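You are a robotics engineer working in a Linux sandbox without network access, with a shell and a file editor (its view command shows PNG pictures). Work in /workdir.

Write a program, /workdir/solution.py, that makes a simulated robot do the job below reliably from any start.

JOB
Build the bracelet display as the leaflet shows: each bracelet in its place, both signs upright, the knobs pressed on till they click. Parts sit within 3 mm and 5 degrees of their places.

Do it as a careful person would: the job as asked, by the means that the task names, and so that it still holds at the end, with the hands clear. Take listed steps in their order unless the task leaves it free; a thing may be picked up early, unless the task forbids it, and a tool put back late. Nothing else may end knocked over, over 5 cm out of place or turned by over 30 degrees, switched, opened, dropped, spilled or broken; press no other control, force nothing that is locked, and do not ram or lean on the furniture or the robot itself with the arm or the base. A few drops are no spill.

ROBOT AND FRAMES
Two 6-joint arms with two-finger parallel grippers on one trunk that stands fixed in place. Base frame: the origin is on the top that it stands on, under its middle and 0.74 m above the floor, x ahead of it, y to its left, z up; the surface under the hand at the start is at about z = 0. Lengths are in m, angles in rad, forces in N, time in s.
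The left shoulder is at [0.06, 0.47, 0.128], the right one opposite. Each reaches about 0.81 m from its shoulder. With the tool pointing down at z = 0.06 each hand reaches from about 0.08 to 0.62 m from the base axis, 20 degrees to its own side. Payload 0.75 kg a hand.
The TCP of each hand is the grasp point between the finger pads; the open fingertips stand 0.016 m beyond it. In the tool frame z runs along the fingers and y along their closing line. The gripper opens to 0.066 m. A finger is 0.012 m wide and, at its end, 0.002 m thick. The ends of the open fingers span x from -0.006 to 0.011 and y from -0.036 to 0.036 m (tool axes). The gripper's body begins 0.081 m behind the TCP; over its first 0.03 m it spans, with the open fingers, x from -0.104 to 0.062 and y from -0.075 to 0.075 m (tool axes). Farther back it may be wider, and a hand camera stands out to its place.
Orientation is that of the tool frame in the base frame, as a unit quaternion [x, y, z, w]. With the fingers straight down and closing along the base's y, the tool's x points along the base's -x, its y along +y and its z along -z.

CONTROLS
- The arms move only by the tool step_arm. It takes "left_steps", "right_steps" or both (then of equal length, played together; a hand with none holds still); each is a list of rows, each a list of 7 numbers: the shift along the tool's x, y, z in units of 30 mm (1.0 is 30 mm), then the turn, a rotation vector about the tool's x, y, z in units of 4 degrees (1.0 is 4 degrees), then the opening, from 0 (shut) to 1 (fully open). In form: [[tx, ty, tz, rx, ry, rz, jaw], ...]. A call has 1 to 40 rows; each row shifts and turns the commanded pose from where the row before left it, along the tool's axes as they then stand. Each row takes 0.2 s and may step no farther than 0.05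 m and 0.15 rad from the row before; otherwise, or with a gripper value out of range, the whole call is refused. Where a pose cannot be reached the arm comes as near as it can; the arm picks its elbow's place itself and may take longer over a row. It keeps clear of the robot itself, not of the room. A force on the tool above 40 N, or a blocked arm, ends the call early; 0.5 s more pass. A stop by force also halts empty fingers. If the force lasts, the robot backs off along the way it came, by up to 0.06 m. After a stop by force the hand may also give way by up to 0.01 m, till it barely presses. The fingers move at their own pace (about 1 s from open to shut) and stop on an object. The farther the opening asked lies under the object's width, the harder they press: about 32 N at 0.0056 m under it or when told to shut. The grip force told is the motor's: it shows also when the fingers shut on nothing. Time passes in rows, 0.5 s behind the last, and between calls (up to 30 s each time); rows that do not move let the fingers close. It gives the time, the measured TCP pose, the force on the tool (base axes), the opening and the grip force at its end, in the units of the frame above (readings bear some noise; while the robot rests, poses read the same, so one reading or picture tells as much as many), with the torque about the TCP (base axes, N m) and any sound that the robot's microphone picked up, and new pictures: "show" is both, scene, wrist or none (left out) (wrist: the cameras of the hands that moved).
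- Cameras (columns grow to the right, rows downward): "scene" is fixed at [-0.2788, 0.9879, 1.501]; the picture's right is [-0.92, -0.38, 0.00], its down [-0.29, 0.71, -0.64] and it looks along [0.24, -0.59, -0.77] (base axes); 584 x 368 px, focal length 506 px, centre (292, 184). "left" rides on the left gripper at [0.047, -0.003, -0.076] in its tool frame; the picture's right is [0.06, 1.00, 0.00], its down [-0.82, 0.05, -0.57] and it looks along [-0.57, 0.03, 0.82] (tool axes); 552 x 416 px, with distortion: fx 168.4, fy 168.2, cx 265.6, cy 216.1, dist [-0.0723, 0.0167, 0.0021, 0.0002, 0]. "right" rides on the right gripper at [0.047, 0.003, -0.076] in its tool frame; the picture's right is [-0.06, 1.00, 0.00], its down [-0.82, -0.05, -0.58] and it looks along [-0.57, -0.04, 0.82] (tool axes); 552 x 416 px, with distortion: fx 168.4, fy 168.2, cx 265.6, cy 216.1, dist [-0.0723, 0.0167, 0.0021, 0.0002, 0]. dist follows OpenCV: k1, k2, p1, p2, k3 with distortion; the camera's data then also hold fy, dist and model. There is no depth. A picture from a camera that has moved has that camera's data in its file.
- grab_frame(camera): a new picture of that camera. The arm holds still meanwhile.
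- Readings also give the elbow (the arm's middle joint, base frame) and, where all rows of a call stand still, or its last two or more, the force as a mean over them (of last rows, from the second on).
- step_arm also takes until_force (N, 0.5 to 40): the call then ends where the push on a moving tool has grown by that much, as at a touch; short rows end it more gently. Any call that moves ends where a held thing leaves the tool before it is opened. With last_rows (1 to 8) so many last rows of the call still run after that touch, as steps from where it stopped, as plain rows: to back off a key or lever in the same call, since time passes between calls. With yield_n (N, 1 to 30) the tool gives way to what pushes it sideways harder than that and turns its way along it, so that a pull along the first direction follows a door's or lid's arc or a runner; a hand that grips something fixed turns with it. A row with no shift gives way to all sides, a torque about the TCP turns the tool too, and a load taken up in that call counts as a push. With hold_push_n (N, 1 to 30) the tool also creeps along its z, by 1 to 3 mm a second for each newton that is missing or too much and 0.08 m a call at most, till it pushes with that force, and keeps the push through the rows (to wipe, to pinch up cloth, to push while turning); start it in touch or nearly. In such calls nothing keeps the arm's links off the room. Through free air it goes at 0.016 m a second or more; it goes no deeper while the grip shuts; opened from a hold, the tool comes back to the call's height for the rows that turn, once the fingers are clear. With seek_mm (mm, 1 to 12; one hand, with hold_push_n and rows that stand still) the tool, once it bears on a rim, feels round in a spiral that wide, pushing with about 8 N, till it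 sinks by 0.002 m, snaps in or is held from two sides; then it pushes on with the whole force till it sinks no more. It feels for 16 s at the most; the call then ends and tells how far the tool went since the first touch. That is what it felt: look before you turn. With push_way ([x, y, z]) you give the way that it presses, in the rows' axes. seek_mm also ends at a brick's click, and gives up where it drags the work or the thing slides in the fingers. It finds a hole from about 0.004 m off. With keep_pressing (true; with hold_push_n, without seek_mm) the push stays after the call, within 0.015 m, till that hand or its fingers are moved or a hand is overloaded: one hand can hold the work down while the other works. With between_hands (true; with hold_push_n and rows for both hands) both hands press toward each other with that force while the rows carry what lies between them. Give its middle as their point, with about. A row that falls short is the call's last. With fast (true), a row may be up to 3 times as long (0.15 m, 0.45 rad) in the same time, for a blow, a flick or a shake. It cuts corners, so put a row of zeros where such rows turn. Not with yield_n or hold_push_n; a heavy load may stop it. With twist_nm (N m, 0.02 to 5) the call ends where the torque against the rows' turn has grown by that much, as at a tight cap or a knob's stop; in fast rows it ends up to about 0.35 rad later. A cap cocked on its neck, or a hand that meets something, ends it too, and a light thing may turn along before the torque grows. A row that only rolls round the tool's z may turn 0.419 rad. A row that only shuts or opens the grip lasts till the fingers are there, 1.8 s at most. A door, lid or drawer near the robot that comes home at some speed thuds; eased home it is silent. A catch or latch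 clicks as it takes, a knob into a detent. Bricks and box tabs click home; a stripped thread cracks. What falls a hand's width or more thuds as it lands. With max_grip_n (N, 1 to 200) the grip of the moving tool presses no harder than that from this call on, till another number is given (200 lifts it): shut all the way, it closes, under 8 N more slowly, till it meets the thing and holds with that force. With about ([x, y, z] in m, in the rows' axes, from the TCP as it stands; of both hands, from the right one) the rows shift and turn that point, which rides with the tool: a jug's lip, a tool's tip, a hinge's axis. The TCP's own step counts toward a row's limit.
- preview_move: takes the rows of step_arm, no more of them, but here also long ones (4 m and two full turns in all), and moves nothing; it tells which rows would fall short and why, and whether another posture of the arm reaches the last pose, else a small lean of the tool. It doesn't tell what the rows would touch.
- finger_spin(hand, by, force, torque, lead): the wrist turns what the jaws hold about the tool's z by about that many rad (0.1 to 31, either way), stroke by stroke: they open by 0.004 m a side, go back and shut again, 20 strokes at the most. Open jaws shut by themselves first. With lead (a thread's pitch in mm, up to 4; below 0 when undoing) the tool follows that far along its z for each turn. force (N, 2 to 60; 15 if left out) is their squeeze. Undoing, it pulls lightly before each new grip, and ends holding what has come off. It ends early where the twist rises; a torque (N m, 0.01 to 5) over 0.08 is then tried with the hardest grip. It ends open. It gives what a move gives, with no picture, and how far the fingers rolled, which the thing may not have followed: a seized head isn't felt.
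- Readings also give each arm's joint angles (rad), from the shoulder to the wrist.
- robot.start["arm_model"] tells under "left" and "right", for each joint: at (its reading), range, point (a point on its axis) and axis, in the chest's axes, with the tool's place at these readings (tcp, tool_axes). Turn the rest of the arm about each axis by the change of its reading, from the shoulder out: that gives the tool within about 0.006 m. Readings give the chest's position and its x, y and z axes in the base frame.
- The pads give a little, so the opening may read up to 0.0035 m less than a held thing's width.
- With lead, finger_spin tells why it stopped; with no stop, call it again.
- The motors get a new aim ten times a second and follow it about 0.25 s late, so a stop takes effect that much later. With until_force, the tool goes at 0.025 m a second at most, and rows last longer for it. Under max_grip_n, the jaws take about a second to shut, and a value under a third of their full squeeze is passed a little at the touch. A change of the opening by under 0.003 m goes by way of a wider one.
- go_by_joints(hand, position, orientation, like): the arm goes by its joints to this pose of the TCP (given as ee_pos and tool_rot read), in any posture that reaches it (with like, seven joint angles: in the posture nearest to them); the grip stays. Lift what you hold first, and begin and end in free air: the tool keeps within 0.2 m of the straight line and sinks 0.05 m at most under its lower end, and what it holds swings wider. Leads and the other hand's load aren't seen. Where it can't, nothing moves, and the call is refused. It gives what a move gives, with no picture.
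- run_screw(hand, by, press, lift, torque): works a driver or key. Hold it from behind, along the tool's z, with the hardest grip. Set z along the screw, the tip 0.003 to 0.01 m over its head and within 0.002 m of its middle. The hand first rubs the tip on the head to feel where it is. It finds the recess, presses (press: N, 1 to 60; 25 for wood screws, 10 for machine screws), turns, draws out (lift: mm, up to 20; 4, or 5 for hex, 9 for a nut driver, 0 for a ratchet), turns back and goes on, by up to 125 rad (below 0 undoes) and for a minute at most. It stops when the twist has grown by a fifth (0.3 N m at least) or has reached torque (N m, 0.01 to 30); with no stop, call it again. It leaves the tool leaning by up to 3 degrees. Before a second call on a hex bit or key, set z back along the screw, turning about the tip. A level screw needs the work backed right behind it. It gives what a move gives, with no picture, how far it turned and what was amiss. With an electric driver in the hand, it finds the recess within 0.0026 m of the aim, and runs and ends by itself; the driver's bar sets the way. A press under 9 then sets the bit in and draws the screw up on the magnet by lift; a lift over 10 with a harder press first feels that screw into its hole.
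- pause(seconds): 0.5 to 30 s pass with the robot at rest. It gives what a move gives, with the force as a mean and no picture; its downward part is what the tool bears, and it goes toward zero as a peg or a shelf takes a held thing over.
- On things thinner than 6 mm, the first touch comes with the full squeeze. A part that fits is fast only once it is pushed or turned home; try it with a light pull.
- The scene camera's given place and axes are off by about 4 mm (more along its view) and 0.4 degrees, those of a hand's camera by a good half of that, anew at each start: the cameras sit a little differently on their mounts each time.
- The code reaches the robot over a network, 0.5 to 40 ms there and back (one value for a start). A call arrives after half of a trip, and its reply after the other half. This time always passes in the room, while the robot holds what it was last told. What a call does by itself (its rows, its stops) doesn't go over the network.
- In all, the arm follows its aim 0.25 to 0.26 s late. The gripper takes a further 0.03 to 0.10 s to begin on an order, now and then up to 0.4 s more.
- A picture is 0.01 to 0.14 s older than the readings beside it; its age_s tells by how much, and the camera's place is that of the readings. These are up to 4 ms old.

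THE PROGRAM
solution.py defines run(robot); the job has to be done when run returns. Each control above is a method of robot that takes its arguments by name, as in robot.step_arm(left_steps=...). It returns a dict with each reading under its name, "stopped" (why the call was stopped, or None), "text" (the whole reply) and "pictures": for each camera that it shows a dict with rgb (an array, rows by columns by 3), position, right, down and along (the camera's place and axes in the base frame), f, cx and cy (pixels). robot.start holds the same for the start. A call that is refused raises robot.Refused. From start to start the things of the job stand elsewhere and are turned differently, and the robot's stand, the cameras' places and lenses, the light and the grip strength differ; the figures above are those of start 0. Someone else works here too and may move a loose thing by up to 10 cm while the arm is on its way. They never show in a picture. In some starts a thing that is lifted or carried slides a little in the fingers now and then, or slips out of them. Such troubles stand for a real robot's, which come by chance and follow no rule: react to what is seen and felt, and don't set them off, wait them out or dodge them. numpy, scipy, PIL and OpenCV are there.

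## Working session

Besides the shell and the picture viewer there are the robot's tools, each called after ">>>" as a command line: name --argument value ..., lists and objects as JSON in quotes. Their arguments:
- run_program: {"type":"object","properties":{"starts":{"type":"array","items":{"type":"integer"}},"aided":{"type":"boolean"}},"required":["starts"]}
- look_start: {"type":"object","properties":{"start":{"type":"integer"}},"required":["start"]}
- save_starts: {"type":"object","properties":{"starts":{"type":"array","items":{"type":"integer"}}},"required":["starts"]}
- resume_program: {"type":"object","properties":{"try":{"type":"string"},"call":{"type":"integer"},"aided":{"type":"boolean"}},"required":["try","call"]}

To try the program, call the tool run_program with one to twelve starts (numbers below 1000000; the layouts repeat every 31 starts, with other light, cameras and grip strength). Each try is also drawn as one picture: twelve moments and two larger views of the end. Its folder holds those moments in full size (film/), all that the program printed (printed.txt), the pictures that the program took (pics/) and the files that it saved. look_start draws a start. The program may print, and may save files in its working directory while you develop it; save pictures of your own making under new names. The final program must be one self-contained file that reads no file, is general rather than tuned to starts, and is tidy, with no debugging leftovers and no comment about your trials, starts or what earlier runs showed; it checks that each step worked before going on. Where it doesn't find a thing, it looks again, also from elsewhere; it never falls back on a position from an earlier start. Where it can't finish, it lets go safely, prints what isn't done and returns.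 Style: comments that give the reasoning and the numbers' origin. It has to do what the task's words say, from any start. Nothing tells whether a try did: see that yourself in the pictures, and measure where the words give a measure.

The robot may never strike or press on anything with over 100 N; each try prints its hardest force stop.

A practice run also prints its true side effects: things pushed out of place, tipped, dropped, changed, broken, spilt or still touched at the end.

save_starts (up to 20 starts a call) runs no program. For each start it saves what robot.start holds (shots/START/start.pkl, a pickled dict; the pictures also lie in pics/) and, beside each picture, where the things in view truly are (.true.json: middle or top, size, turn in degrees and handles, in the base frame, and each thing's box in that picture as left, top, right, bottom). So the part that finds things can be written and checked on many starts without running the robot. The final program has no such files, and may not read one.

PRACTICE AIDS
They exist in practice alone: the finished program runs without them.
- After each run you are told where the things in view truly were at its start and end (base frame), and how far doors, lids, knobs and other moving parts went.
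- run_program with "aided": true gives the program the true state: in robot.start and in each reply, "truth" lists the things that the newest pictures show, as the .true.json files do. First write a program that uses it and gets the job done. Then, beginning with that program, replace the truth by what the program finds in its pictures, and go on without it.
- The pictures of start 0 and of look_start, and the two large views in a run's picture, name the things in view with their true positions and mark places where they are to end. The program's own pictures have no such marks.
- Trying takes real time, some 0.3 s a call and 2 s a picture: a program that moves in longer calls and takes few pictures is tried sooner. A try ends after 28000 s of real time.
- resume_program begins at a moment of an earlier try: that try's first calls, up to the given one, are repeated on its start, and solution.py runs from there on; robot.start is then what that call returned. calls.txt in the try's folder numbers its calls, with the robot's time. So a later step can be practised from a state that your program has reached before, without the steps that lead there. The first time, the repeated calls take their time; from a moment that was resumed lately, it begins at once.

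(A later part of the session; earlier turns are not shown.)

View /workdir/tmp/a.png

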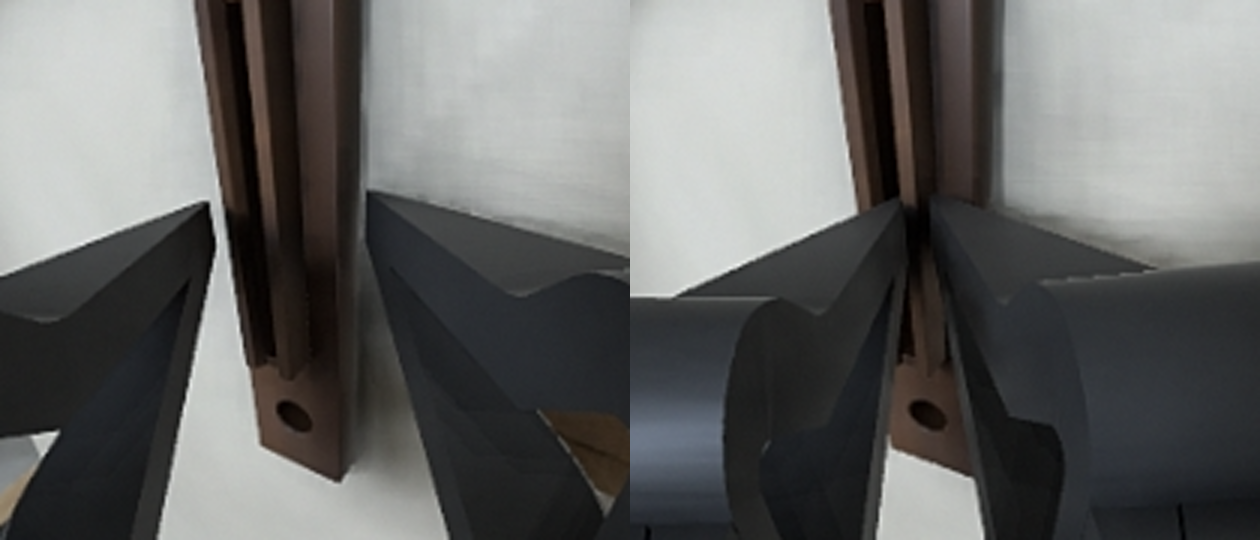

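```bash
cd /workdir; wc -l src/*.py; cat src/70_job.py
```

```text
   131 src/10_core.py
   271 src/20_pictures.py
   108 src/22_ringfit.py
   403 src/25_parts.py
   204 src/30_arm.py
    92 src/40_calibration.py
   198 src/50_world.py
   162 src/60_eyes.py
   294 src/70_job.py
  1863 total


# ------------------------------------------------------------------ the job

class Job(Eyes):
    """Mounts one part after the other."""

    ATTEMPTS = 14

    def see_base(self, views):
        """Measure the base anew, with the rolls and the bar on it: it may have been shifted, and the calibration is a millimetre or
        two out in some postures. The last picture sets its pose; the cameras of the others are put right by it."""
        others = self.world.known(self.base)
        riders = [part for part in self.parts if part.mounted and isinstance(part, (Roll, Bar))]
        level = flat(*self.base.pose[:2, 3], heading(self.base.pose))
        fits = [(view, Fit(self.base, level, [view], [5 * MM, 5 * MM, 2 * MM, 0.005, 0.005, 0.02], 18, None, others, riders)) for view in views]
        fits = [(view, fit.pose) for view, fit in fits if fit.support > 0.6 and fit.shown > 40]
        if fits:
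            self.locate(self.base, fits[-1][1])
        for view, pose in fits:
            view.pose, view.covers = self.base.pose @ inverse(pose) @ view.pose, {}
        return bool(fits)

    def seated(self, part):
        return np.linalg.norm((self.base.pose @ part.place - part.pose)[:3, 3]) < 15 * MM

    def see_part(self, part, views, reach, spreads, enough=0.5):
        """Measure a part that isn't held. Gives the step from where it was thought to be."""
        pose, support = part.measure(views, part.pose, self.world.known(part), reach, spreads)
        if support < 0.9 and isinstance(part, Knob) and not self.seated(part):      # from afar it looks much the same however it lies
            place = flat(*apply(pose, 10 * MM * UP)[:2], 0, 22 * MM * part.on_base())
            pose, support = max((pose, support), part.recognise(views, place, self.world.known(part)), key=lambda fit: fit[1])
        if support < enough:
            part.lose()
            raise Interrupted("it isn't where it was")
        change, part.pose = difference(pose, part.pose), pose
        return change

    def see_held(self, move, lifted=True):
        """Check that the part is still in the fingers, and measure how it sits there."""
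        arm, part = move.arm, move.arm.part
        if not self.holds(move):
            raise Interrupted("it isn't in the fingers")
        view = arm.look()
        arm.held = part.measure_held(view, arm.held, self.world.known(part), lifted)
        part.pose = view.tool @ arm.held
        return view

    @staticmethod
    def holds(move):
        """The pads give by up to 3.5 mm; shut on nothing, the opening reads under 0.5 mm."""
        return move.arm.part is not None and abs(move.arm.opening - move.grip.width) < 5 * MM and move.arm.opening > 0.7 * MM

    def examine(self, part, move):
        """Measure the part from two sides. False if it lies otherwise than the move was planned for."""
        arm, grip, point, seated = move.arm, move.grip, part.pose[:3, 3], self.seated(part)
        hover = shift(z=part.rise(grip)) @ part.pose @ move.approach
        if isinstance(part, Sign):      # its height and tilt show only in its face
            facing = wrap(heading(part.pose) - self.bearing(arm, point) + np.array([0.5, -0.5]) * np.pi) / DEG
            poses = [self.vantage(arm, point + 0.02 * UP, sorted(facing, key=abs), 40, [0, 45, -45, 90, -90]), hover]
        elif not isinstance(part, Bracelet):
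            sides = hover @ shift(0, np.array([-60, 60, -35, 35]) * MM, -30 * MM)
            costs = self.world.cost(arm, sides, grip.opening) + [0, 0, 1, 1]
            poses = [sides[costs.argmin()] if costs.min() < np.inf else None, hover]
        elif seated:      # the roll hides its far half
            poses = [self.vantage(arm, point, side * np.array([70, 45, 20]), 20, side * np.array([70, 115, 25]), 0.14) for side in (1, -1)]
        else:             # straight from above its knot shows best, and an error in the camera's height does no harm
            poses = [self.vantage(arm, point, 0, 0, [0, 45, -45, 90, -90])]
        views = [view for pose in poses for view in self.look_from(arm, pose)] or self.look_from(arm, hover)
        if not views:
            raise Interrupted("no clear view of it")
        if seated:
            self.see_base(views)
        change = self.see_part(part, views, 6 * MM if seated else 12 * MM, [SNUG, LOOSE] if seated else part.spreads)
        part.mounted = seated and part.in_place(self.base.pose)
        return np.linalg.norm(change[:3]) < 15 * MM and np.linalg.norm(change[3:]) < 12 * DEG

    def take(self, part, move):
        """Go down round the part, and shut the fingers on it."""
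        arm, grip, pose = move.arm, move.grip, part.pose
        rise = part.rise(grip)
        self.travel(arm, shift(z=rise) @ pose @ move.approach)
        arm.settle(shift(z=rise - 18 * MM) @ pose @ move.approach)
        # A last look tells whether things have stayed put; the grasp goes by the better measure from before.
        view = arm.look()
        if part.on_base():
            pose = inverse(self.base.pose) @ pose
            self.see_base([view])
            pose = self.base.pose @ pose
        else:      # across the view, postures differ by up to 4.5 mm in where they show a thing
            change = self.see_part(part, [view], 10 * MM, [SNUG], 0.3)
            if np.linalg.norm(np.cross(change[:3], unit(pose[:3, 3] - view.pose[:3, 3]))) > 5.5 * MM:
                raise Interrupted("it has been moved")
        part.pose = part.taken_from = pose
        for stop in (move.approach, move.grasp) if grip.back else (move.grasp,):
            arm.follow(arm.line(pose @ stop, 6 * MM))
            if (arm.tool() - pose @ stop)[2, 3] > 5 * MM or np.linalg.norm(arm.settle(pose @ stop)) > 5 * MM:
                raise Interrupted("the fingers are held up")
        held = inverse(arm.tool()) @ pose
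        held[1, 3] -= apply(held @ move.grasp, TIP)[1]      # the fingers centre it
        arm.grip(0)
        arm.part, arm.held = part, held
        self.see_held(move, lifted=False)

    def lower(self, arm, goal, height, step=5 * MM):
        """Take the held part to this height over the goal."""
        arm.follow(arm.line(shift(z=height) @ goal @ inverse(arm.held), step))

    def steady(self, arm, goal, height):
        arm.settle(shift(z=height) @ goal @ inverse(arm.held), arm.held[:3, 3])

    @staticmethod
    def height(arm, goal):
        return (arm.tool() @ arm.held - goal)[2, 3]

    def feel_down(self, arm, goal):
        """Lower the part 5 mm at a time, so that it never presses hard, however it has slid in the fingers. Where it stays
        behind, lift it off, as friction would hold it, and try beside that spot, in a sunflower's spiral, and a little turned."""
        part = arm.part
        while (height := self.height(arm, goal)) > part.home:
            for k in range(16):
                x, y = part.astray * np.sqrt(k / 15) * np.array([np.cos(2.4 * k), np.sin(2.4 * k) * (height > part.rails)])
                heights = height + np.array([3, 3, -1, -5] if k else [-5]) * MM
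                arm.follow(arm.solve(goal @ flat(x, y, np.sin(1.7 * k) * DEG, heights) @ inverse(arm.held))[0])
                if self.height(arm, goal) < max(height - 2.5 * MM, part.home):
                    break
            else:
                return False
        return True

    def insert(self, move):
        """Lower the held part into its place; False if it doesn't go home."""
        arm, part, goal = move.arm, move.arm.part, self.base.pose @ move.goal
        self.steady(arm, goal, part.depth + 4 * MM)
        if isinstance(part, Bracelet):
            self.lower(arm, goal, 14 * MM, 6 * MM)
            return self.height(arm, goal) < 22 * MM and self.centre(move)
        if isinstance(part, Knob):
            self.feel_down(arm, goal)
            return self.click(arm, goal)
        if not self.feel_down(arm, goal):
            return False
        if isinstance(part, Sign):      # it swivels between the pads, so one corner may still be on a stop
            wiggle = goal @ shift(np.array([0, 1.5, 3, 1.5, 0, -1.5, -3, -1.5]) * MM, 0, -1.5 * MM)
            arm.follow(arm.solve(wiggle @ inverse(arm.held))[0])
        self.lower(arm, goal, 0)
        return True

    def centre(self, move):
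        """Bring a bracelet round its roll to just over its place. If it touched, it would drag those below along; and it
        may hang up to 6 mm lower than it seems."""
        self.see_held(move)
        self.steady(move.arm, self.base.pose @ move.goal, 6.5 * MM)
        return True

    @staticmethod
    def click(arm, goal):
        """Press the knob harder and harder until it is heard to snap on; that takes about 10 N."""
        for force in (0, 4, 8, 12, 16, 20):
            arm.press(goal @ inverse(arm.held), force)
            if any("snap" in sound or "click" in sound for sound in arm.heard):
                arm.part.mounted = True
                arm.press(arm.tool(), 0)
                return True
        return False

    def release(self, move, goal):
        """Let go of the part, which is now at the goal, and rise clear of it."""
        arm, part = move.arm, move.arm.part
        tool = arm.tool()
        arm.part, part.pose = None, goal
        arm.grip(move.grip.opening)
        back = tool @ inverse(move.grasp) @ move.approach
        if move.grip.back:
            arm.follow(arm.line(shift(z=5 * MM) @ back, 6 * MM))
        arm.follow(arm.line(shift(z=part.rise(move.grip)) @ back, 10 * MM))

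    def set_down(self, move, goal):
        """Put the held part down on the table, or back where it was."""
        arm = move.arm
        clear = 20 * MM + (goal[2, 3] > 5 * MM) * arm.part.depth
        self.travel(arm, shift(z=clear) @ goal @ inverse(arm.held))
        self.see_held(move)
        self.steady(arm, goal, clear - 10 * MM)
        self.lower(arm, goal, 0)
        self.release(move, goal)

    def deliver(self, move):
        """Carry the held part to its place and fit it, with the base and the part in one picture."""
        arm, part = move.arm, move.arm.part
        searched = False
        for _ in range(4):
            self.travel(arm, shift(z=part.depth + 20 * MM) @ self.base.pose @ move.goal @ inverse(arm.held))
            if self.see_base([self.see_held(move)]) or searched:
                arm.heard.clear()
                if self.insert(move):
                    return self.release(move, self.base.pose @ move.goal)
                self.lower(arm, self.base.pose @ move.goal, part.depth + 20 * MM)
                if isinstance(part, Knob):      # it may have tilted in the fingers, which its round outline wouldn't show
                    break
            else:
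                self.base.last_seen = self.base.pose[:3, 3]
                searched = self.look_around(self.base, arm, 0.22)
        raise Interrupted("it doesn't go into its place")

    def carry(self, part, move):
        arm = move.arm
        off = difference(part.pose, self.base.pose @ part.place)
        if move.final and isinstance(part, Bracelet) and self.seated(part) and np.linalg.norm(off[3:]) < 20 * DEG:      # only to be set right
            self.lower(arm, part.pose, 10 * MM)
            self.centre(move)
            return self.release(move, self.base.pose @ move.goal)
        self.lower(arm, part.pose, part.rise(move.grip), 8 * MM)
        self.see_held(move)
        if move.fitted:
            self.deliver(move)
        else:
            self.set_down(move, move.goal)

    def recover(self, move):
        """After trouble: put back what is still held, and get the hand clear."""
        arm, part = move.arm, move.arm.part
        for _ in range(3):
            try:
                if self.holds(move):
                    arm.rise(30 * MM)
                    self.set_down(move, part.taken_from)
                elif arm.part is not None:
                    arm.part, part.pose = None, arm.tool() @ arm.held
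                    place = self.base.pose @ part.place
                    if np.linalg.norm((part.pose - place)[:2, 3]) < 15 * MM:      # it may have dropped into its place
                        part.pose = place
                    else:
                        part.lose()
                arm.grip(max(move.grip.opening, arm.opening))
                return arm.rise(max(0.14 - apply(arm.tool(), TIP)[2], 30 * MM))
            except Interrupted as trouble:
                print(f"  and then: {trouble}")

    def mount(self, part):
        """Go on until the part is seen in its place; after any trouble, begin again from how things lie then."""
        for _ in range(self.ATTEMPTS):
            if part.pose is None and not self.look_for(self.holder if isinstance(part, Sign) else part):
                if part.taken_from is None:
                    raise Interrupted(f"the {part.name} is not to be found")
                part.pose = self.base.pose @ part.place      # it isn't on the table, so it may have dropped into its place
            if part.fallen() and not part.falls:
                raise Interrupted(f"the {part.name} has fallen over")
            move = plan(self.world, part, self.base.pose)
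            if move.cost == np.inf:
                print(f"{part.name}: no grasp is in reach and clear")
                part.lose()
                continue
            try:
                self.clear_way(move.arm)
                move.arm.grip(move.grip.opening)
                if self.examine(part, move) and not part.mounted:
                    self.take(part, move)
                    self.carry(part, move)
                    if move.final and not part.mounted:
                        part.times_fitted += 1
                        self.examine(part, move)
            except Interrupted as trouble:
                print(f"{part.name}: {trouble}")
                if part.pose is not None:
                    part.failed.append(((move.arm, move.grip), move.index))
                self.recover(move)
            if part.mounted:
                return
        raise Interrupted(f"the {part.name} won't go into its place")

    def share_out(self):
        """Of two parts that are alike, the one farther left goes to the place farther left."""
        for a, b in itertools.combinations(self.parts, 2):
            if a.name == b.name and a.pose is not None and b.pose is not None:
                if (a.pose[1, 3] > b.pose[1, 3]) != ((self.base.pose @ a.place)[1, 3] > (self.base.pose @ b.place)[1, 3]):
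                    a.pose, b.pose = b.pose, a.pose


def run(robot):
    job = Job(robot)
    try:
        job.begin()
        job.share_out()
        for part in job.parts:
            job.mount(part)
    except Interrupted as trouble:
        print(f"Giving up: {trouble}.")
    try:
        job.clear_way()
    except Interrupted as trouble:
        print(f"The hands could not be parked: {trouble}.")
    missing = [part.name for part in job.parts if not part.mounted]
    print("Not done: " + ", ".join(missing) if missing else "The display is built.")
```

```bash
cd /workdir; cat src/10_core.py src/25_parts.py
```

```text
import itertools

import cv2
import numpy as np
from scipy.optimize import least_squares
from scipy.spatial import cKDTree
from scipy.spatial.transform import Rotation

cv2.setNumThreads(1)
MM = 0.001
DEG = np.pi / 180
UP = np.array([0.0, 0.0, 1.0])


# ------------------------------------------------------------------ poses (4 x 4 matrices)

def unit(v):
    return v / np.maximum(np.linalg.norm(v, axis=-1, keepdims=True), 1e-12)


def wrap(angle):
    return (angle + np.pi) % (2 * np.pi) - np.pi


def turn(axis, angle):
    """Pose(s) turned about x, y or z (axis 0, 1, 2)."""
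    angle = np.asarray(angle, float)
    pose = np.zeros(angle.shape + (4, 4))
    i, j = (axis + 1) % 3, (axis + 2) % 3
    pose[..., axis, axis] = pose[..., 3, 3] = 1
    pose[..., i, i] = pose[..., j, j] = np.cos(angle)
    pose[..., j, i] = np.sin(angle)
    pose[..., i, j] = -np.sin(angle)
    return pose


def shift(x=0.0, y=0.0, z=0.0):
    pose = np.tile(np.eye(4), np.broadcast(x, y, z).shape + (1, 1))
    pose[..., 0, 3], pose[..., 1, 3], pose[..., 2, 3] = x, y, z
    return pose


def inverse(pose):
    return np.linalg.inv(pose)


def apply(pose, points):
    """Points moved by a pose; of several poses, each moves all the points."""
    place = pose[..., :3, 3]
    return points @ np.swapaxes(pose[..., :3, :3], -1, -2) + (place[..., None, :] if np.ndim(points) > 1 and pose.ndim > 2 else place)


def nudged(pose, step):
    """The pose shifted by step[:3] and turned about its own origin by step[3:], in outer axes."""
    out = shift(*np.moveaxis(pose[..., :3, 3] + step[..., :3], -1, 0))
    out[..., :3, :3] = Rotation.from_rotvec(step[..., 3:]).as_matrix() @ pose[..., :3, :3]
    return out


def difference(a, b):
    """The step with which nudged(b, step) is a."""
    turned = Rotation.from_matrix(a[..., :3, :3] @ np.swapaxes(b[..., :3, :3], -1, -2))
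    return np.concatenate([a[..., :3, 3] - b[..., :3, 3], turned.as_rotvec()], -1)


def heading(pose):
    return np.arctan2(pose[..., 1, 0], pose[..., 0, 0])


def tilt(pose):
    return np.arccos(np.clip(pose[..., 2, 2], -1, 1))


def flat(x, y, yaw=0.0, z=0.0):
    return shift(x, y, z) @ turn(2, yaw)


def hand_pose(position, yaw=0.0, lean=0.0, roll=0.0):
    """Fingers down; with a lean they point ahead, towards the yaw, with the camera behind them."""
    return shift(*position) @ turn(2, yaw) @ turn(1, np.pi - lean) @ turn(0, roll)


# ------------------------------------------------------------------ shapes (lists of convex pieces)

def box(x, y, z):
    return np.array([(a, b, c) for a in x for b in y for c in z]) * MM


def lathe(profile, sides=32):
    """A convex body of revolution from (radius, height) pairs in mm."""
    a = np.arange(sides) * 2 * np.pi / sides
    return np.vstack([np.c_[r * np.cos(a), r * np.sin(a), np.full(sides, z)] for r, z in profile]) * MM


def hoop(profile, count=20):
    """A ring with this convex section, cut into convex segments."""
    rim = lathe(profile, count).reshape(len(profile), count, 3)
    return [np.vstack([rim[:, k - 1], rim[:, k]]) for k in range(count)]


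def rounded_box(x, y, z, radius):
    ball = unit(np.array([(a, b, c) for a in (0, 1, 2) for b in (0, 1, 2) for c in (0, 1, 2)][1:], float))
    signs = box((-1, 1), (-1, 1), (-1, 1)) / MM
    return np.vstack([corner + (ball - 1) * sign * radius * MM for corner, sign in zip(box(x, y, z), signs)])


# One finger in tool axes (mm), y counted outwards from its tip; triangulated from hand-camera pictures.
FINGER = [np.array(p) * MM for p in (
    [(-1, 0, 16), (8.5, 0, 16), (9.3, 3, 14), (-1, 3, 14), (20, 6, -38), (20, 26, -38), (-26, 7, -50), (-26, 27, -50)],
    [(x, y, z) for y in (7, 28) for x, z in ((20, -38), (28, -48), (25, -59), (20, -81), (-19, -81), (-22, -59), (-26, -50))])]
# Straight edges of a finger's outline: two ends (mm), and the way to the background.
FINGER_EDGES = [((-1.9, 0.15, 12.5), (-23.6, 6.3, -46.0), (-1, 0, 0)), ((7.5, 0, 16.2), (0, -0.2, 15.6), (0, 0, 1)),
                ((9.3, 2.9, 13.4), (16.05, 17.6, -20.3), (1, 0, 0)), ((-18.4, 7.75, -60.4), (-18.45, 7.75, -66.4), (-1, 0, 0)),
                ((16.95, 7.5, -55.2), (5.95, 7.5, -55.2), (0, 0, 1))]
# Balls (x, y, z, radius) round a finger; and round the rail, the housing on the far side, the camera and the wrist,
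# which are the task's figures, split up as the pictures show them.
FINGER_BALLS = np.array([(3.7, 1.5, 12, 4), (3, 4, 3, 6.5), (-4, 7, -9, 7.5), (7, 8, -8, 7.5), (-7, 10, -22, 10), (9, 12, -21, 10),
                         (-11, 14, -38, 13), (11, 16, -35, 13), (-14, 17, -54, 16), (17, 17, -51, 16), (0, 17, -70, 21)]) * MM
PALM_BALLS = np.array([(x, y, -98, 20) for x in (-12, 12) for y in (-58, -29, 0, 29, 58)] + [(48, 0, -88, 19), (45, 0, -115, 22)]
                      + [(x, 0, z, 32) for x in (-95, -62) for z in (-110, -130)] + [(0, 0, z, 42) for z in (-130, -165, -200)]) * MM
TIP = np.array([3.7, 0, 16]) * MM      # middle of the fingertips
FULL_OPENING = 66 * MM


def fingers(opening):
    return [(piece + [0, opening / 2, 0]) * [1, side, 1] for side in (-1, 1) for piece in FINGER]


def moved(pose, balls):
    centres = apply(pose, balls[:, :3])
    return np.concatenate([centres, np.broadcast_to(balls[:, 3:], centres.shape[:-1] + (1,))], -1)


# ------------------------------------------------------------------ the parts (mm; measured in pictures)

WALNUT = Paint([(-1.7, -0.55), (0.07, 0.45), (-0.08, 0.4)])
BEECH = Paint([(-0.9, -0.1), (0.12, 0.35), (0.25, 0.6)])
BRASS = Paint([(-1.3, -0.2), (0.12, 0.3), (0.65, 1.5)], fringe=1.0)      # at its rim it mirrors what is behind it
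BLACK = Paint([(-3, -1.0), (-0.15, 0.1), (-0.3, 0.1)])
CREAM = Paint([(-0.8, 0.4), (0.0, 0.15), (0.02, 0.25)])
TABLE = Paint([(-0.5, 0.5), (-0.06, 0.06), (-0.12, 0.1)])
CORDS = {"purple": Paint([(-1.8, -0.5), (0.12, 0.4), (-0.8, -0.33)]), "teal": Paint([(-1.8, -0.6), (-1.1, -0.35), (-0.7, -0.2)]),
         "pink": Paint([(-1.3, -0.2), (0.45, 0.9), (-0.12, 0.06)]), "yellow": Paint([(-1.5, -0.4), (0.05, 0.2), (0.6, 1.5)]),
         "grey": Paint([(-1.2, -0.6), (-0.09, 0), (-0.2, -0.03)], rough=True),
         "white": Paint([(-0.4, 0.1), (-0.06, 0.02), (-0.1, 0.02)], rough=True)}


def rectangle(length, width, band=0, middle=0):
    """A stencil's area: a rectangle, or a band round it."""
    def area(x, y):
        beyond = np.maximum(np.abs(x - middle) - length / 2, np.abs(y) - width / 2)
        return (beyond > 0) & (beyond < band) if band else beyond < 0
    return area


def annuli(*bounds):
    return lambda x, y: np.any([(np.hypot(x, y) >= inner) & (np.hypot(x, y) < outer) for inner, outer in bounds], axis=0)


class Solid:
    """A block or a round post to keep clear of, as it stands in its thing's axes."""

    def __init__(self, low, high, length=0, width=0, radius=0, x=0, y=0, lean=0):
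        self.pose = turn(1, lean) @ shift(x * MM, y * MM, (low + high) / 2 * MM)
        self.half, self.radius = np.array([length, width, high - low]) / 2 * MM, radius * MM
        ends = (low - high) / 2, (high - low) / 2
        self.hull = apply(self.pose, lathe([(radius, z) for z in ends], 12) if radius else
                          box((-length / 2, length / 2), (-width / 2, width / 2), ends))

    def distance(self, pose, points):
        beyond = np.abs(apply(inverse(pose @ self.pose), points)) - self.half
        x, y, z = beyond[..., 0], beyond[..., 1], beyond[..., 2]
        side = np.hypot(np.maximum(x, 0), np.maximum(y, 0)) + np.minimum(np.maximum(x, y), 0) - self.radius
        return np.hypot(np.maximum(side, 0), np.maximum(z, 0)) + np.minimum(np.maximum(side, z), 0)

    def balls(self):
        """Balls (x, y, z, radius) that fill it, well enough."""
        half = self.half + [self.radius, self.radius, 0]
        radius = max(half.min(), 6 * MM)
        axes = [np.linspace(-reach, reach, int(np.ceil(1.3 * reach / radius)) + 1) for reach in np.maximum(half - radius, 0)]
        centres = apply(self.pose, np.array(list(itertools.product(*axes))))
        return np.c_[centres, np.full(len(centres), radius)]


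# Spreads for Fit: a thing that is where it should be; one that lies flat somewhere near; one that may lie anyhow.
SNUG = [1.5 * MM, 1.5 * MM, 0.5 * MM, 0.003, 0.003, 0.02]
LEVEL = [10 * MM, 10 * MM, 0.7 * MM, 0.004, 0.004, 0.15]
LOOSE = [10 * MM] * 3 + [0.15] * 3


def plainest(fits):
    """Of fits with more and more freedom, a freer one counts only if it explains clearly more of the outline."""
    for rank, fit in enumerate(fits):
        fit.support -= 0.07 * rank
    return max(fits, key=lambda fit: fit.support)


class Thing:
    """Something on the table. Its origin is the middle of its underside; its pose is None while it is not known."""

    yaws = [0.0]
    spreads = [LEVEL]
    enough = 0.5       # the least support with which it counts as seen

    def __init__(self, name):
        self.name, self.pose, self.mounted = name, None, False
        self.last_seen = None      # where to begin looking for it

    def hull(self):
        return [solid.hull for solid in self.solids]

    def patterns(self):
        """What to search for: stencils, and the yaws at which they are tried."""
        return [(self.stencils, self.yaws)]

    def guesses(self, pose):
        """The ways it may lie where the stencils have found it."""
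        return [pose]

    def measure(self, views, pose, others, reach, spreads=None):
        """The pose within the reach (m) that fits the pictures best, and its support."""
        distance = min(np.linalg.norm(view.pose[:3, 3] - pose[:3, 3]) for view in views)
        reach = min(16, reach * views[0].focal[0] / distance)
        fit = plainest([Fit(self, pose, views, spread, reach, others=others) for spread in spreads or self.spreads])
        return fit.pose, fit.support * min(1, fit.shown / 15)

    def recognise(self, views, place, others):
        """Of the ways in which it may lie at this place, the one that fits the pictures best: its pose and support."""
        return max((self.measure(views, guess, others, 12 * MM) for guess in self.guesses(place)), key=lambda fit: fit[1])

    def lose(self):
        if self.pose is not None:
            self.pose, self.last_seen = None, self.pose[:3, 3] * [1, 1, 0]


class Base(Thing):
    """x points to its back; the price slot is at its front."""

    PEGS = [shift(14 * MM, side * 62 * MM, 22 * MM) for side in (1, -1)]      # left and right, as seen from the front
    paint = WALNUT
    faces = [([rounded_box((-60, 60), (-115, 115), (1, 21.2), 3.2)], WALNUT)] + [
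        ([apply(peg, lathe([(6, -1), (6, 20), (3.9, 22)], 16))], BEECH) for peg in PEGS]
    stencils, yaws = [(15, rectangle(112, 222), rectangle(130, 240, 20))], np.arange(0, 180, 6) * DEG
    solids = [Solid(0, 22, 120, 230), Solid(0, 31, 14, 59, x=-44.5)] + [Solid(0, 44, radius=6, x=14, y=y) for y in (62, -62)]

    def guesses(self, pose):
        return [pose, pose @ turn(2, np.pi)]


class Leaflet(Thing):
    """The tent card, which leans back. Its origin lies under its dark print of the display from above."""

    LEAN = 26 * DEG
    paint = WALNUT
    faces = [([apply(turn(1, LEAN), box((0, 0.1), (-65.5, 65.5), (13, 81)))], WALNUT)]
    stencils = [(z, rectangle(6, 125, middle=0.49 * z), lambda x, y, z=z: (np.abs(x - 0.49 * z) < 4) & (np.abs(np.abs(y) - 80) < 10))
                for z in (18, 30, 67)] + [(z, lambda x, y: x > np.inf, rectangle(6, 125, middle=0.49 * z)) for z in (3, 82)]
    yaws = np.arange(-30, 31, 6) * DEG
    solids = [Solid(0, 297, 60, 420, x=30, y=103, lean=LEAN), Solid(0, 150, 100, 420, x=143, y=103)]


class Holder(Thing):
    """The stand in which the two signs come, 30 mm to either side of its middle."""

    SLOTS = {"header sign": shift(0, 30 * MM, 10 * MM), "price sign": shift(0, -30 * MM, 10 * MM)}
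    paint = Paint([(-1.3, -0.4), (0.08, 0.3), (0.05, 0.4)])
    faces = [([box((-42, 42), (-45, 45), (0, 7))], paint), ([box((-35, 35), (28.5, 31.5), (10, 60))], BLACK)]
    stencils, yaws = [(7, rectangle(78, 84), rectangle(92, 98, 15))], np.arange(0, 180, 10) * DEG
    solids = [Solid(0, 19, 84, 90)]

    def guesses(self, pose):
        return [pose @ turn(2, k * np.pi / 2) for k in range(4)]


YAWS = np.arange(24) * 15 * DEG


class Grip:
    """A way to hold a part (mm and degrees), at each of the YAWS and leans: the height of the fingertips, the width between
    them, and how far they open.

    within: how far the hand's yaw may be from the given one, or its opposite. lean: the best, and the scale.
    aside: off the part's middle, along the closing line. beyond: past its middle, the way the fingers point.
    back: the open fingers go down and up this far behind.
    """

    def __init__(self, height, width, opening, yaw=0, within=90, lean=(0, 35), leans=range(-36, 49, 12), aside=0, beyond=0, back=0):
        self.height, self.width, self.opening, self.back = height * MM, width * MM, opening * MM, back * MM
        self.leans = np.array(leans)
        self.grasps, self.approaches = (flat(0, 0, YAWS[:, None], self.height) @ shift(np.sign(leans) * beyond * MM - behind, aside * MM)
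                                        @ turn(1, np.pi - self.leans * DEG) @ shift(*-TIP) for behind in (0, self.back))
        askew = np.abs(wrap(2 * (YAWS[:, None] - yaw * DEG))) / 2 / DEG
        self.dislike = np.where(askew < within + 1, ((self.leans - lean[0]) / lean[1]) ** 2, np.inf)


# On the table the hand can lean from -39 degrees (its housing) to 51 (its camera): just a quarter turn. These are its leans to
# the axis of a fallen part: two for standing it up, two for laying it down if it is on its head, the rest for carrying it as it is.
TIPPING = [-39, 51, -129, 141, -65, 65, -90, 90, -165, 165]


class Part(Thing):
    """A thing that is to be mounted. place: its pose in the base's axes. depth: how far it goes down into or over what takes it."""

    turns = range(24)      # by which steps of 15 degrees it may be turned in its place
    share = 0.7            # of the task's allowance, which it may use up at first
    home = 6.5 * MM        # at this height over its seat it is past the last edge at which it may catch
    rails = 0              # under this height over its seat it can only move along its x
    astray = 4 * MM        # how far beside its way in it may come to rest
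    swivel = 0.08          # rad: how far it may seem to have turned between the pads
    slots = None           # if it can't stand on the table: where on the base it may be set down on its way
    falls = []             # if it can be stood up again: its poses over the origin when it is on its side, and on its head

    def __init__(self, name, place, depth):
        super().__init__(name)
        self.place, self.depth = place, depth * MM
        self.taken_from, self.times_fitted = None, 0
        self.failed = []      # the grasps with which something went wrong

    def bounds(self):
        points = apply(self.pose, np.vstack(self.hull()))
        return points.min(0), points.max(0)

    def on_base(self):
        return self.bounds()[0][2] > 15 * MM

    def fallen(self):
        return tilt(self.pose) > 60 * DEG

    def rise(self, grip):
        """How far the hand rises from the grasp: till the fingertips are 25 mm over the part, and till it is off its seat."""
        over = self.bounds()[1][2] + 25 * MM - apply(self.pose, grip.height * UP)[2]
        return max(over, self.on_base() * (self.depth + 20 * MM))

    def in_place(self, base):
        """Whether it is within the task's 3 mm and 5 degrees. After its first two fittings, the room that is left for
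        the measure's error is given up bit by bit."""
        share = np.interp(self.times_fitted, [2, 5], [self.share, 1])
        off, ways = inverse(base @ self.place) @ self.pose, len(self.turns)
        askew = wrap(heading(off) * ways) / ways if ways < len(YAWS) else 0
        return np.linalg.norm(off[:3, 3]) < share * 3 * MM and np.hypot(tilt(off), askew) < share * 5 * DEG

    def measure_held(self, view, held, others, lifted):
        """Its pose in the tool's axes. One picture hardly tells its distance; but before it is lifted its height is known, and
        afterwards it can only slide down or up between the pads, and swivel."""
        x, _, z = view.tool[2, :3]
        plumb = view.tool @ shift(*TIP) @ turn(1, np.arctan2(x, z))
        spread = [0.4 * MM, 0.3 * MM, 3 * MM, 0.01, self.swivel, 0.01] if lifted else [1.5 * MM, 0.5 * MM, 0.5 * MM, 0.01, 0.02, 0.02]
        fit = Fit(self, view.tool @ held, [view], spread, 14 if lifted else 8, plumb)
        return inverse(view.tool) @ fit.pose if fit.support > 0.4 else held


class Roll(Part):
    grips = [Grip(50, 36, 58, lean=(24, 24))]      # leaning, the camera sees past it to the peg
    paint = BEECH
    faces = [([lathe([(18, 0), (18, 69), (12.3, 76)]), lathe([(4.9, 76), (4.9, 86.3)], 16),
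               lathe([(3.4, 86), (3.4, 95), (1.5, 97)], 16)], BEECH)]
    stencils = [(z, annuli((0, 15)), annuli((24, 36))) for z in (10, 35, 60)]
    solids = [Solid(0, 75, radius=18), Solid(0, 97, radius=5)]
    falls, tipping = [shift(-38 * MM, 0, 18 * MM) @ turn(1, np.pi / 2)], Grip(40, 36, 60, leans=TIPPING, beyond=4)
    # In slices as high as a bracelet, since only those above a bracelet can hide it.
    HULL = [lathe([(18, z), (18, z + 18)]) for z in (0, 18, 36)] + [lathe([(18, 54), (18, 69), (12.3, 76)])] + faces[0][0][1:]

    def __init__(self, peg):
        super().__init__("display roll", peg, 22)

    def hull(self):
        return self.HULL

    def patterns(self):
        on_side = [(18, rectangle(66, 30), rectangle(115, 50, 12))], YAWS[:12]
        return super().patterns() + [on_side] * (self.taken_from is not None)

    def guesses(self, pose):
        return [pose] + [pose @ turn(2, yaw) @ self.falls[0] for yaw in (0, np.pi) if self.taken_from is not None]


class Bracelet(Part):
    """x points to its knot."""

    # From outside, where the open fingers barely pass, and not on the knot; or, to get it out of a corner, by its cord.
    # There the inner finger's back would come down on the cord if it leant by more than 24 degrees.
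    grips = [Grip(4, 62, 66, within=45, back=22)] + [Grip(6, 8, 26, within=60, leans=range(-24, 25, 12), aside=aside) for aside in (27, -27)]
    grips[0].dislike[::2] += 2      # to the pads it has twelve corners, one at the knot; held by two of them it may turn
    turns = [0]
    stencils = [(9, annuli((24, 30)), annuli((0, 14), (40, 48)))]
    solids = [Solid(0, 18, radius=32), Solid(3, 15, radius=6, x=33)]
    HULL = hoop([(22, 0), (22, 18), (33, 18), (33, 0)], 12) + [solids[1].hull]

    def __init__(self, colour, peg, layer, knot):
        low = 18 * layer
        super().__init__(colour + " bracelet", peg @ flat(0, 0, (180 + knot) * DEG, low * MM), 97 - low)
        self.paint, self.braid = CORDS[colour], None
        self.share = (0.45, 0.55, 0.7)[layer]      # the lower ones may yet be dragged by a millimetre when the next is set right
        self.faces = [(RING, self.paint)]

    def hull(self):
        return self.HULL

    def measure(self, views, pose, others, reach, spreads=None):
        found, clearness = fit_ring(views, pose, self.paint, others, reach)
        # On the display its knot is half hidden among others: a small turn is the measure's error, a large one a mistake.
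        if pose[2, 3] > 15 * MM and not 7 * DEG < abs(heading(inverse(pose) @ found)) < 25 * DEG:
            found[:3, :3] = pose[:3, :3]
        circle = apply(found, lathe([(27, 9), (27, 15)], 60))
        shade = 0 if spreads is None else 1      # in a search it has to be told from the others; later the hand's shadow is on it
        matches = np.concatenate([view.read(self.paint.map(view, shade), pixels[view.shows(pixels, view.covered(others), circle[:, 2])])
                                  for view in views for pixels in [view.project(circle)]] + [[0]])
        # Only its better lit half tells its colour. Shadows on the bare table are up to 0.55 clear, bracelets 0.85 or more.
        return found, np.mean(matches[matches >= np.median(matches)]) * np.clip((clearness - 0.5) / 0.35, 0, 1)

    def measure_held(self, view, held, others, lifted):
        """From so near its outline is too ragged to go by; its pattern tells how it has slid."""
        if lifted:
            slid, likeness = self.braid.follow(view, others)
            held = slid if likeness > 0.4 else held
        self.braid = Braid(view, held, others)
        return held


class Bar(Part):
    """x runs along it. It is held by the rails on its top, so that the fingers stay clear of whatever it lies on."""

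    PLACE, SLOT = (flat(14 * MM, 0, np.pi / 2, z * MM) for z in (100, 110))
    grips, turns = [Grip(12, 13, 30, within=0, lean=(0, 17))], [0, 12]
    paint = WALNUT
    faces = [([box((-82.5, 82.5), y, (0, 7.7)) for y in ((-14.1, -6), (6, 14.1))] + [box((-39, 39), (-6.7, 6.7), (7, 18.7))]
              + [box(x, (-7, 7), (0, 7.7)) for x in ((-82.5, -68), (-56, 56), (68, 82.5))]
              + [piece + [x * MM, 0, 0] for x in (-62, 62) for piece in hoop([(5.5, 0), (5.5, 7.7), (9, 7.7), (9, 0)], 10)], WALNUT)]
    stencils, yaws = [(12, rectangle(156, 22), rectangle(175, 40, 12))], np.arange(0, 180, 4) * DEG
    solids = [Solid(0, 8, 165, 28.4), Solid(0, 19, 78, 13.4)]
    spreads = [LOOSE]
    astray = 2.2 * MM      # it catches on the pins' steps, and there it has only so much play

    def __init__(self):
        super().__init__("top bar", self.PLACE, 19)

    def guesses(self, pose):
        """It may lie flat, or lean on its rest along its length or across."""
        return [pose @ shift(z=7 * MM) @ turn(0, roll * DEG) @ turn(1, pitch * DEG)
                for roll, pitch in ((0, 0), (0, 10), (0, -10), (30, 0), (-30, 0))]


class Underside(Thing):
    """The flat side of a knob, with its hole. It may be anything from dark to glaring."""

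    paint = Paint([(-2, 0.6), (0, 0.3), (0.3, 1.6)])
    faces = [([lathe([(11, 0), (11, 0.1)])], paint), ([lathe([(3.6, 0), (3.6, 0.1)], 16)], Paint([(-3, -1), (0, 0.4), (0.2, 1.6)]))]


class Knob(Part):
    grips = [Grip(4, 22, 40, lean=(-24, 24))]      # at this lean the camera is straight above it
    paint, home = BRASS, 4 * MM
    faces = [([lathe([(11, 0), (11, 14), (9, 18), (6.3, 21)])], BRASS)]
    stencils = [(10, annuli((0, 9)), annuli((17, 26)))]
    solids = [Solid(0, 21, radius=11)]
    falls = [shift(-10 * MM, 0, 11 * MM) @ turn(1, np.pi / 2), shift(z=21 * MM) @ turn(1, np.pi)]
    tipping = Grip(7, 22, 44, leans=TIPPING, beyond=3)

    def __init__(self, peg):
        super().__init__("brass knob", peg @ shift(z=88 * MM), 9)

    def hull(self):
        return self.faces[0][0]

    def guesses(self, pose):
        fallen = [turn(2, yaw) @ self.falls[0] for yaw in YAWS[::2]] + self.falls[1:]
        return [pose] + [pose @ way for way in fallen if self.taken_from is not None]

    def measure(self, views, pose, others, reach, spreads=None):
        """On its head, its dome mirrors the table and fades from sight. But then its hole shows, darker than the face by 0.85
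        or more; a dome's middle is never darker by 0.3. It may lean by 22 degrees, on a facet of its dome."""
        if tilt(pose) < 120 * DEG:
            return super().measure(views, pose, others, reach, spreads)
        pose, _ = Underside(self.name).measure(views, pose, others, reach, [LEVEL, LOOSE] if len(views) > 1 else spreads)
        circles = apply(pose, lathe([(7, 0), (1.8, 0)], 12)).reshape(2, 12, 3)
        face, hole = np.mean([view.colour(sample(view.rgb, view.project(circles)))[..., 0] for view in views], (0, 2))
        return pose, min(face - hole, 1)

    def in_place(self, base):
        """Only its click tells that it is on."""
        return self.mounted

    def measure_held(self, view, held, others, lifted):
        """Its rim fades into what is behind it, but the middle of its yellow is sure. A later slide doesn't show from above."""
        around, pose = grid([-16 * MM] * 2, [16.1 * MM] * 2, 0.5 * MM), view.tool @ held
        for _ in range(0 if lifted or self.fallen() else 3):
            yellow = view.colour(sample(view.rgb, view.project(apply(pose, 10 * MM * UP) + around)))[..., 2]
            pose = shift(*np.average(around, (0, 1), np.clip(yellow - 0.35, 1e-6, 0.3))) @ pose
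        return inverse(view.tool) @ pose


class Sign(Part):
    """It stands upright, with x along its width. Both of its sides are printed. It is held by its edges, if the fingers
    open that far, or by its faces."""

    turns = [0, 12]
    rails, home = 7.5 * MM, 3.5 * MM      # a slot's rails are 9 mm high, the stops at its ends 6 mm
    swivel = 0.01                         # seen edge-on, a false edge would pass for a turn
    spreads = [[3 * MM, 3 * MM, 0.7 * MM, 0.005, 0.005, 0.05], LOOSE]

    def __init__(self, name, place, length, height, paint, slots):
        super().__init__(name, place, 9)
        self.paint, self.slots = paint, slots
        self.grips = [Grip(height - 20, length, length + 12, 90, 0)] * (length < 53) + [Grip(height - 18, 3, 18, within=0)]
        self.grips[0].dislike[:, self.grips[0].leans == -24] += 2      # from straight above a slide wouldn't show
        self.faces = [([box((-length / 2, length / 2), (-1.5, 1.5), (0, height))], paint)]
        self.solids, self.size = [Solid(0, height, length, 3)], np.array([length, height]) * MM

    def slant(self, view, pose):
        """The angle by which its printed lines are turned in its face: along that, light and dark are least mixed."""
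        angles = np.arange(-9, 9.1, 0.5) * DEG
        face = grid(7 * MM - self.size / 2, self.size / 2 - 7 * MM, 0.5 * MM)[..., [0, 2, 1]]
        pixels = view.project(np.array([apply(pose @ shift(z=self.size[1] / 2 + 3 * MM) @ turn(1, angle), face) for angle in angles]))
        if not view.shows(pixels).all() or abs(unit(apply(inverse(pose), view.pose[:3, 3]))[1]) < 0.35:
            return 0.0
        lines = np.array([sample(view.rgb, rows).mean((1, 2)) for rows in pixels])
        return angles[(np.diff(lines) ** 2).sum(1).argmax()]

    def measure(self, views, pose, others, reach, spreads=None):
        """With one corner on a stop of its slot it slants by 5 degrees or more, which its outline may not show against a dark ground."""
        slant = self.slant(views[0], pose)
        if abs(slant) > 2.2 * DEG:
            turned = pose @ turn(1, slant)
            pose = shift(z=(abs(turned[2, 0]) - abs(pose[2, 0])) * self.size[0] / 2) @ turned
        return super().measure(views, pose, others, reach, spreads)


def parts_in_order():
    """The leaflet's steps 2 to 8. Its knots point to the front, turned by so many degrees to the right."""
    left, right = Base.PEGS
    return [Roll(left), Roll(right), Bracelet("purple", left, 0, 25), Bracelet("teal", right, 0, -25), Bracelet("pink", left, 1, 0),
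            Bracelet("yellow", right, 1, 0), Bracelet("white", left, 2, -25), Bracelet("grey", right, 2, 25), Bar(), Knob(left), Knob(right),
            Sign("price sign", flat(-44.5 * MM, 0, np.pi / 2, 22 * MM), 50, 40, CREAM, [Bar.SLOT]),
            Sign("header sign", Bar.SLOT, 70, 50, BLACK, [])]
```

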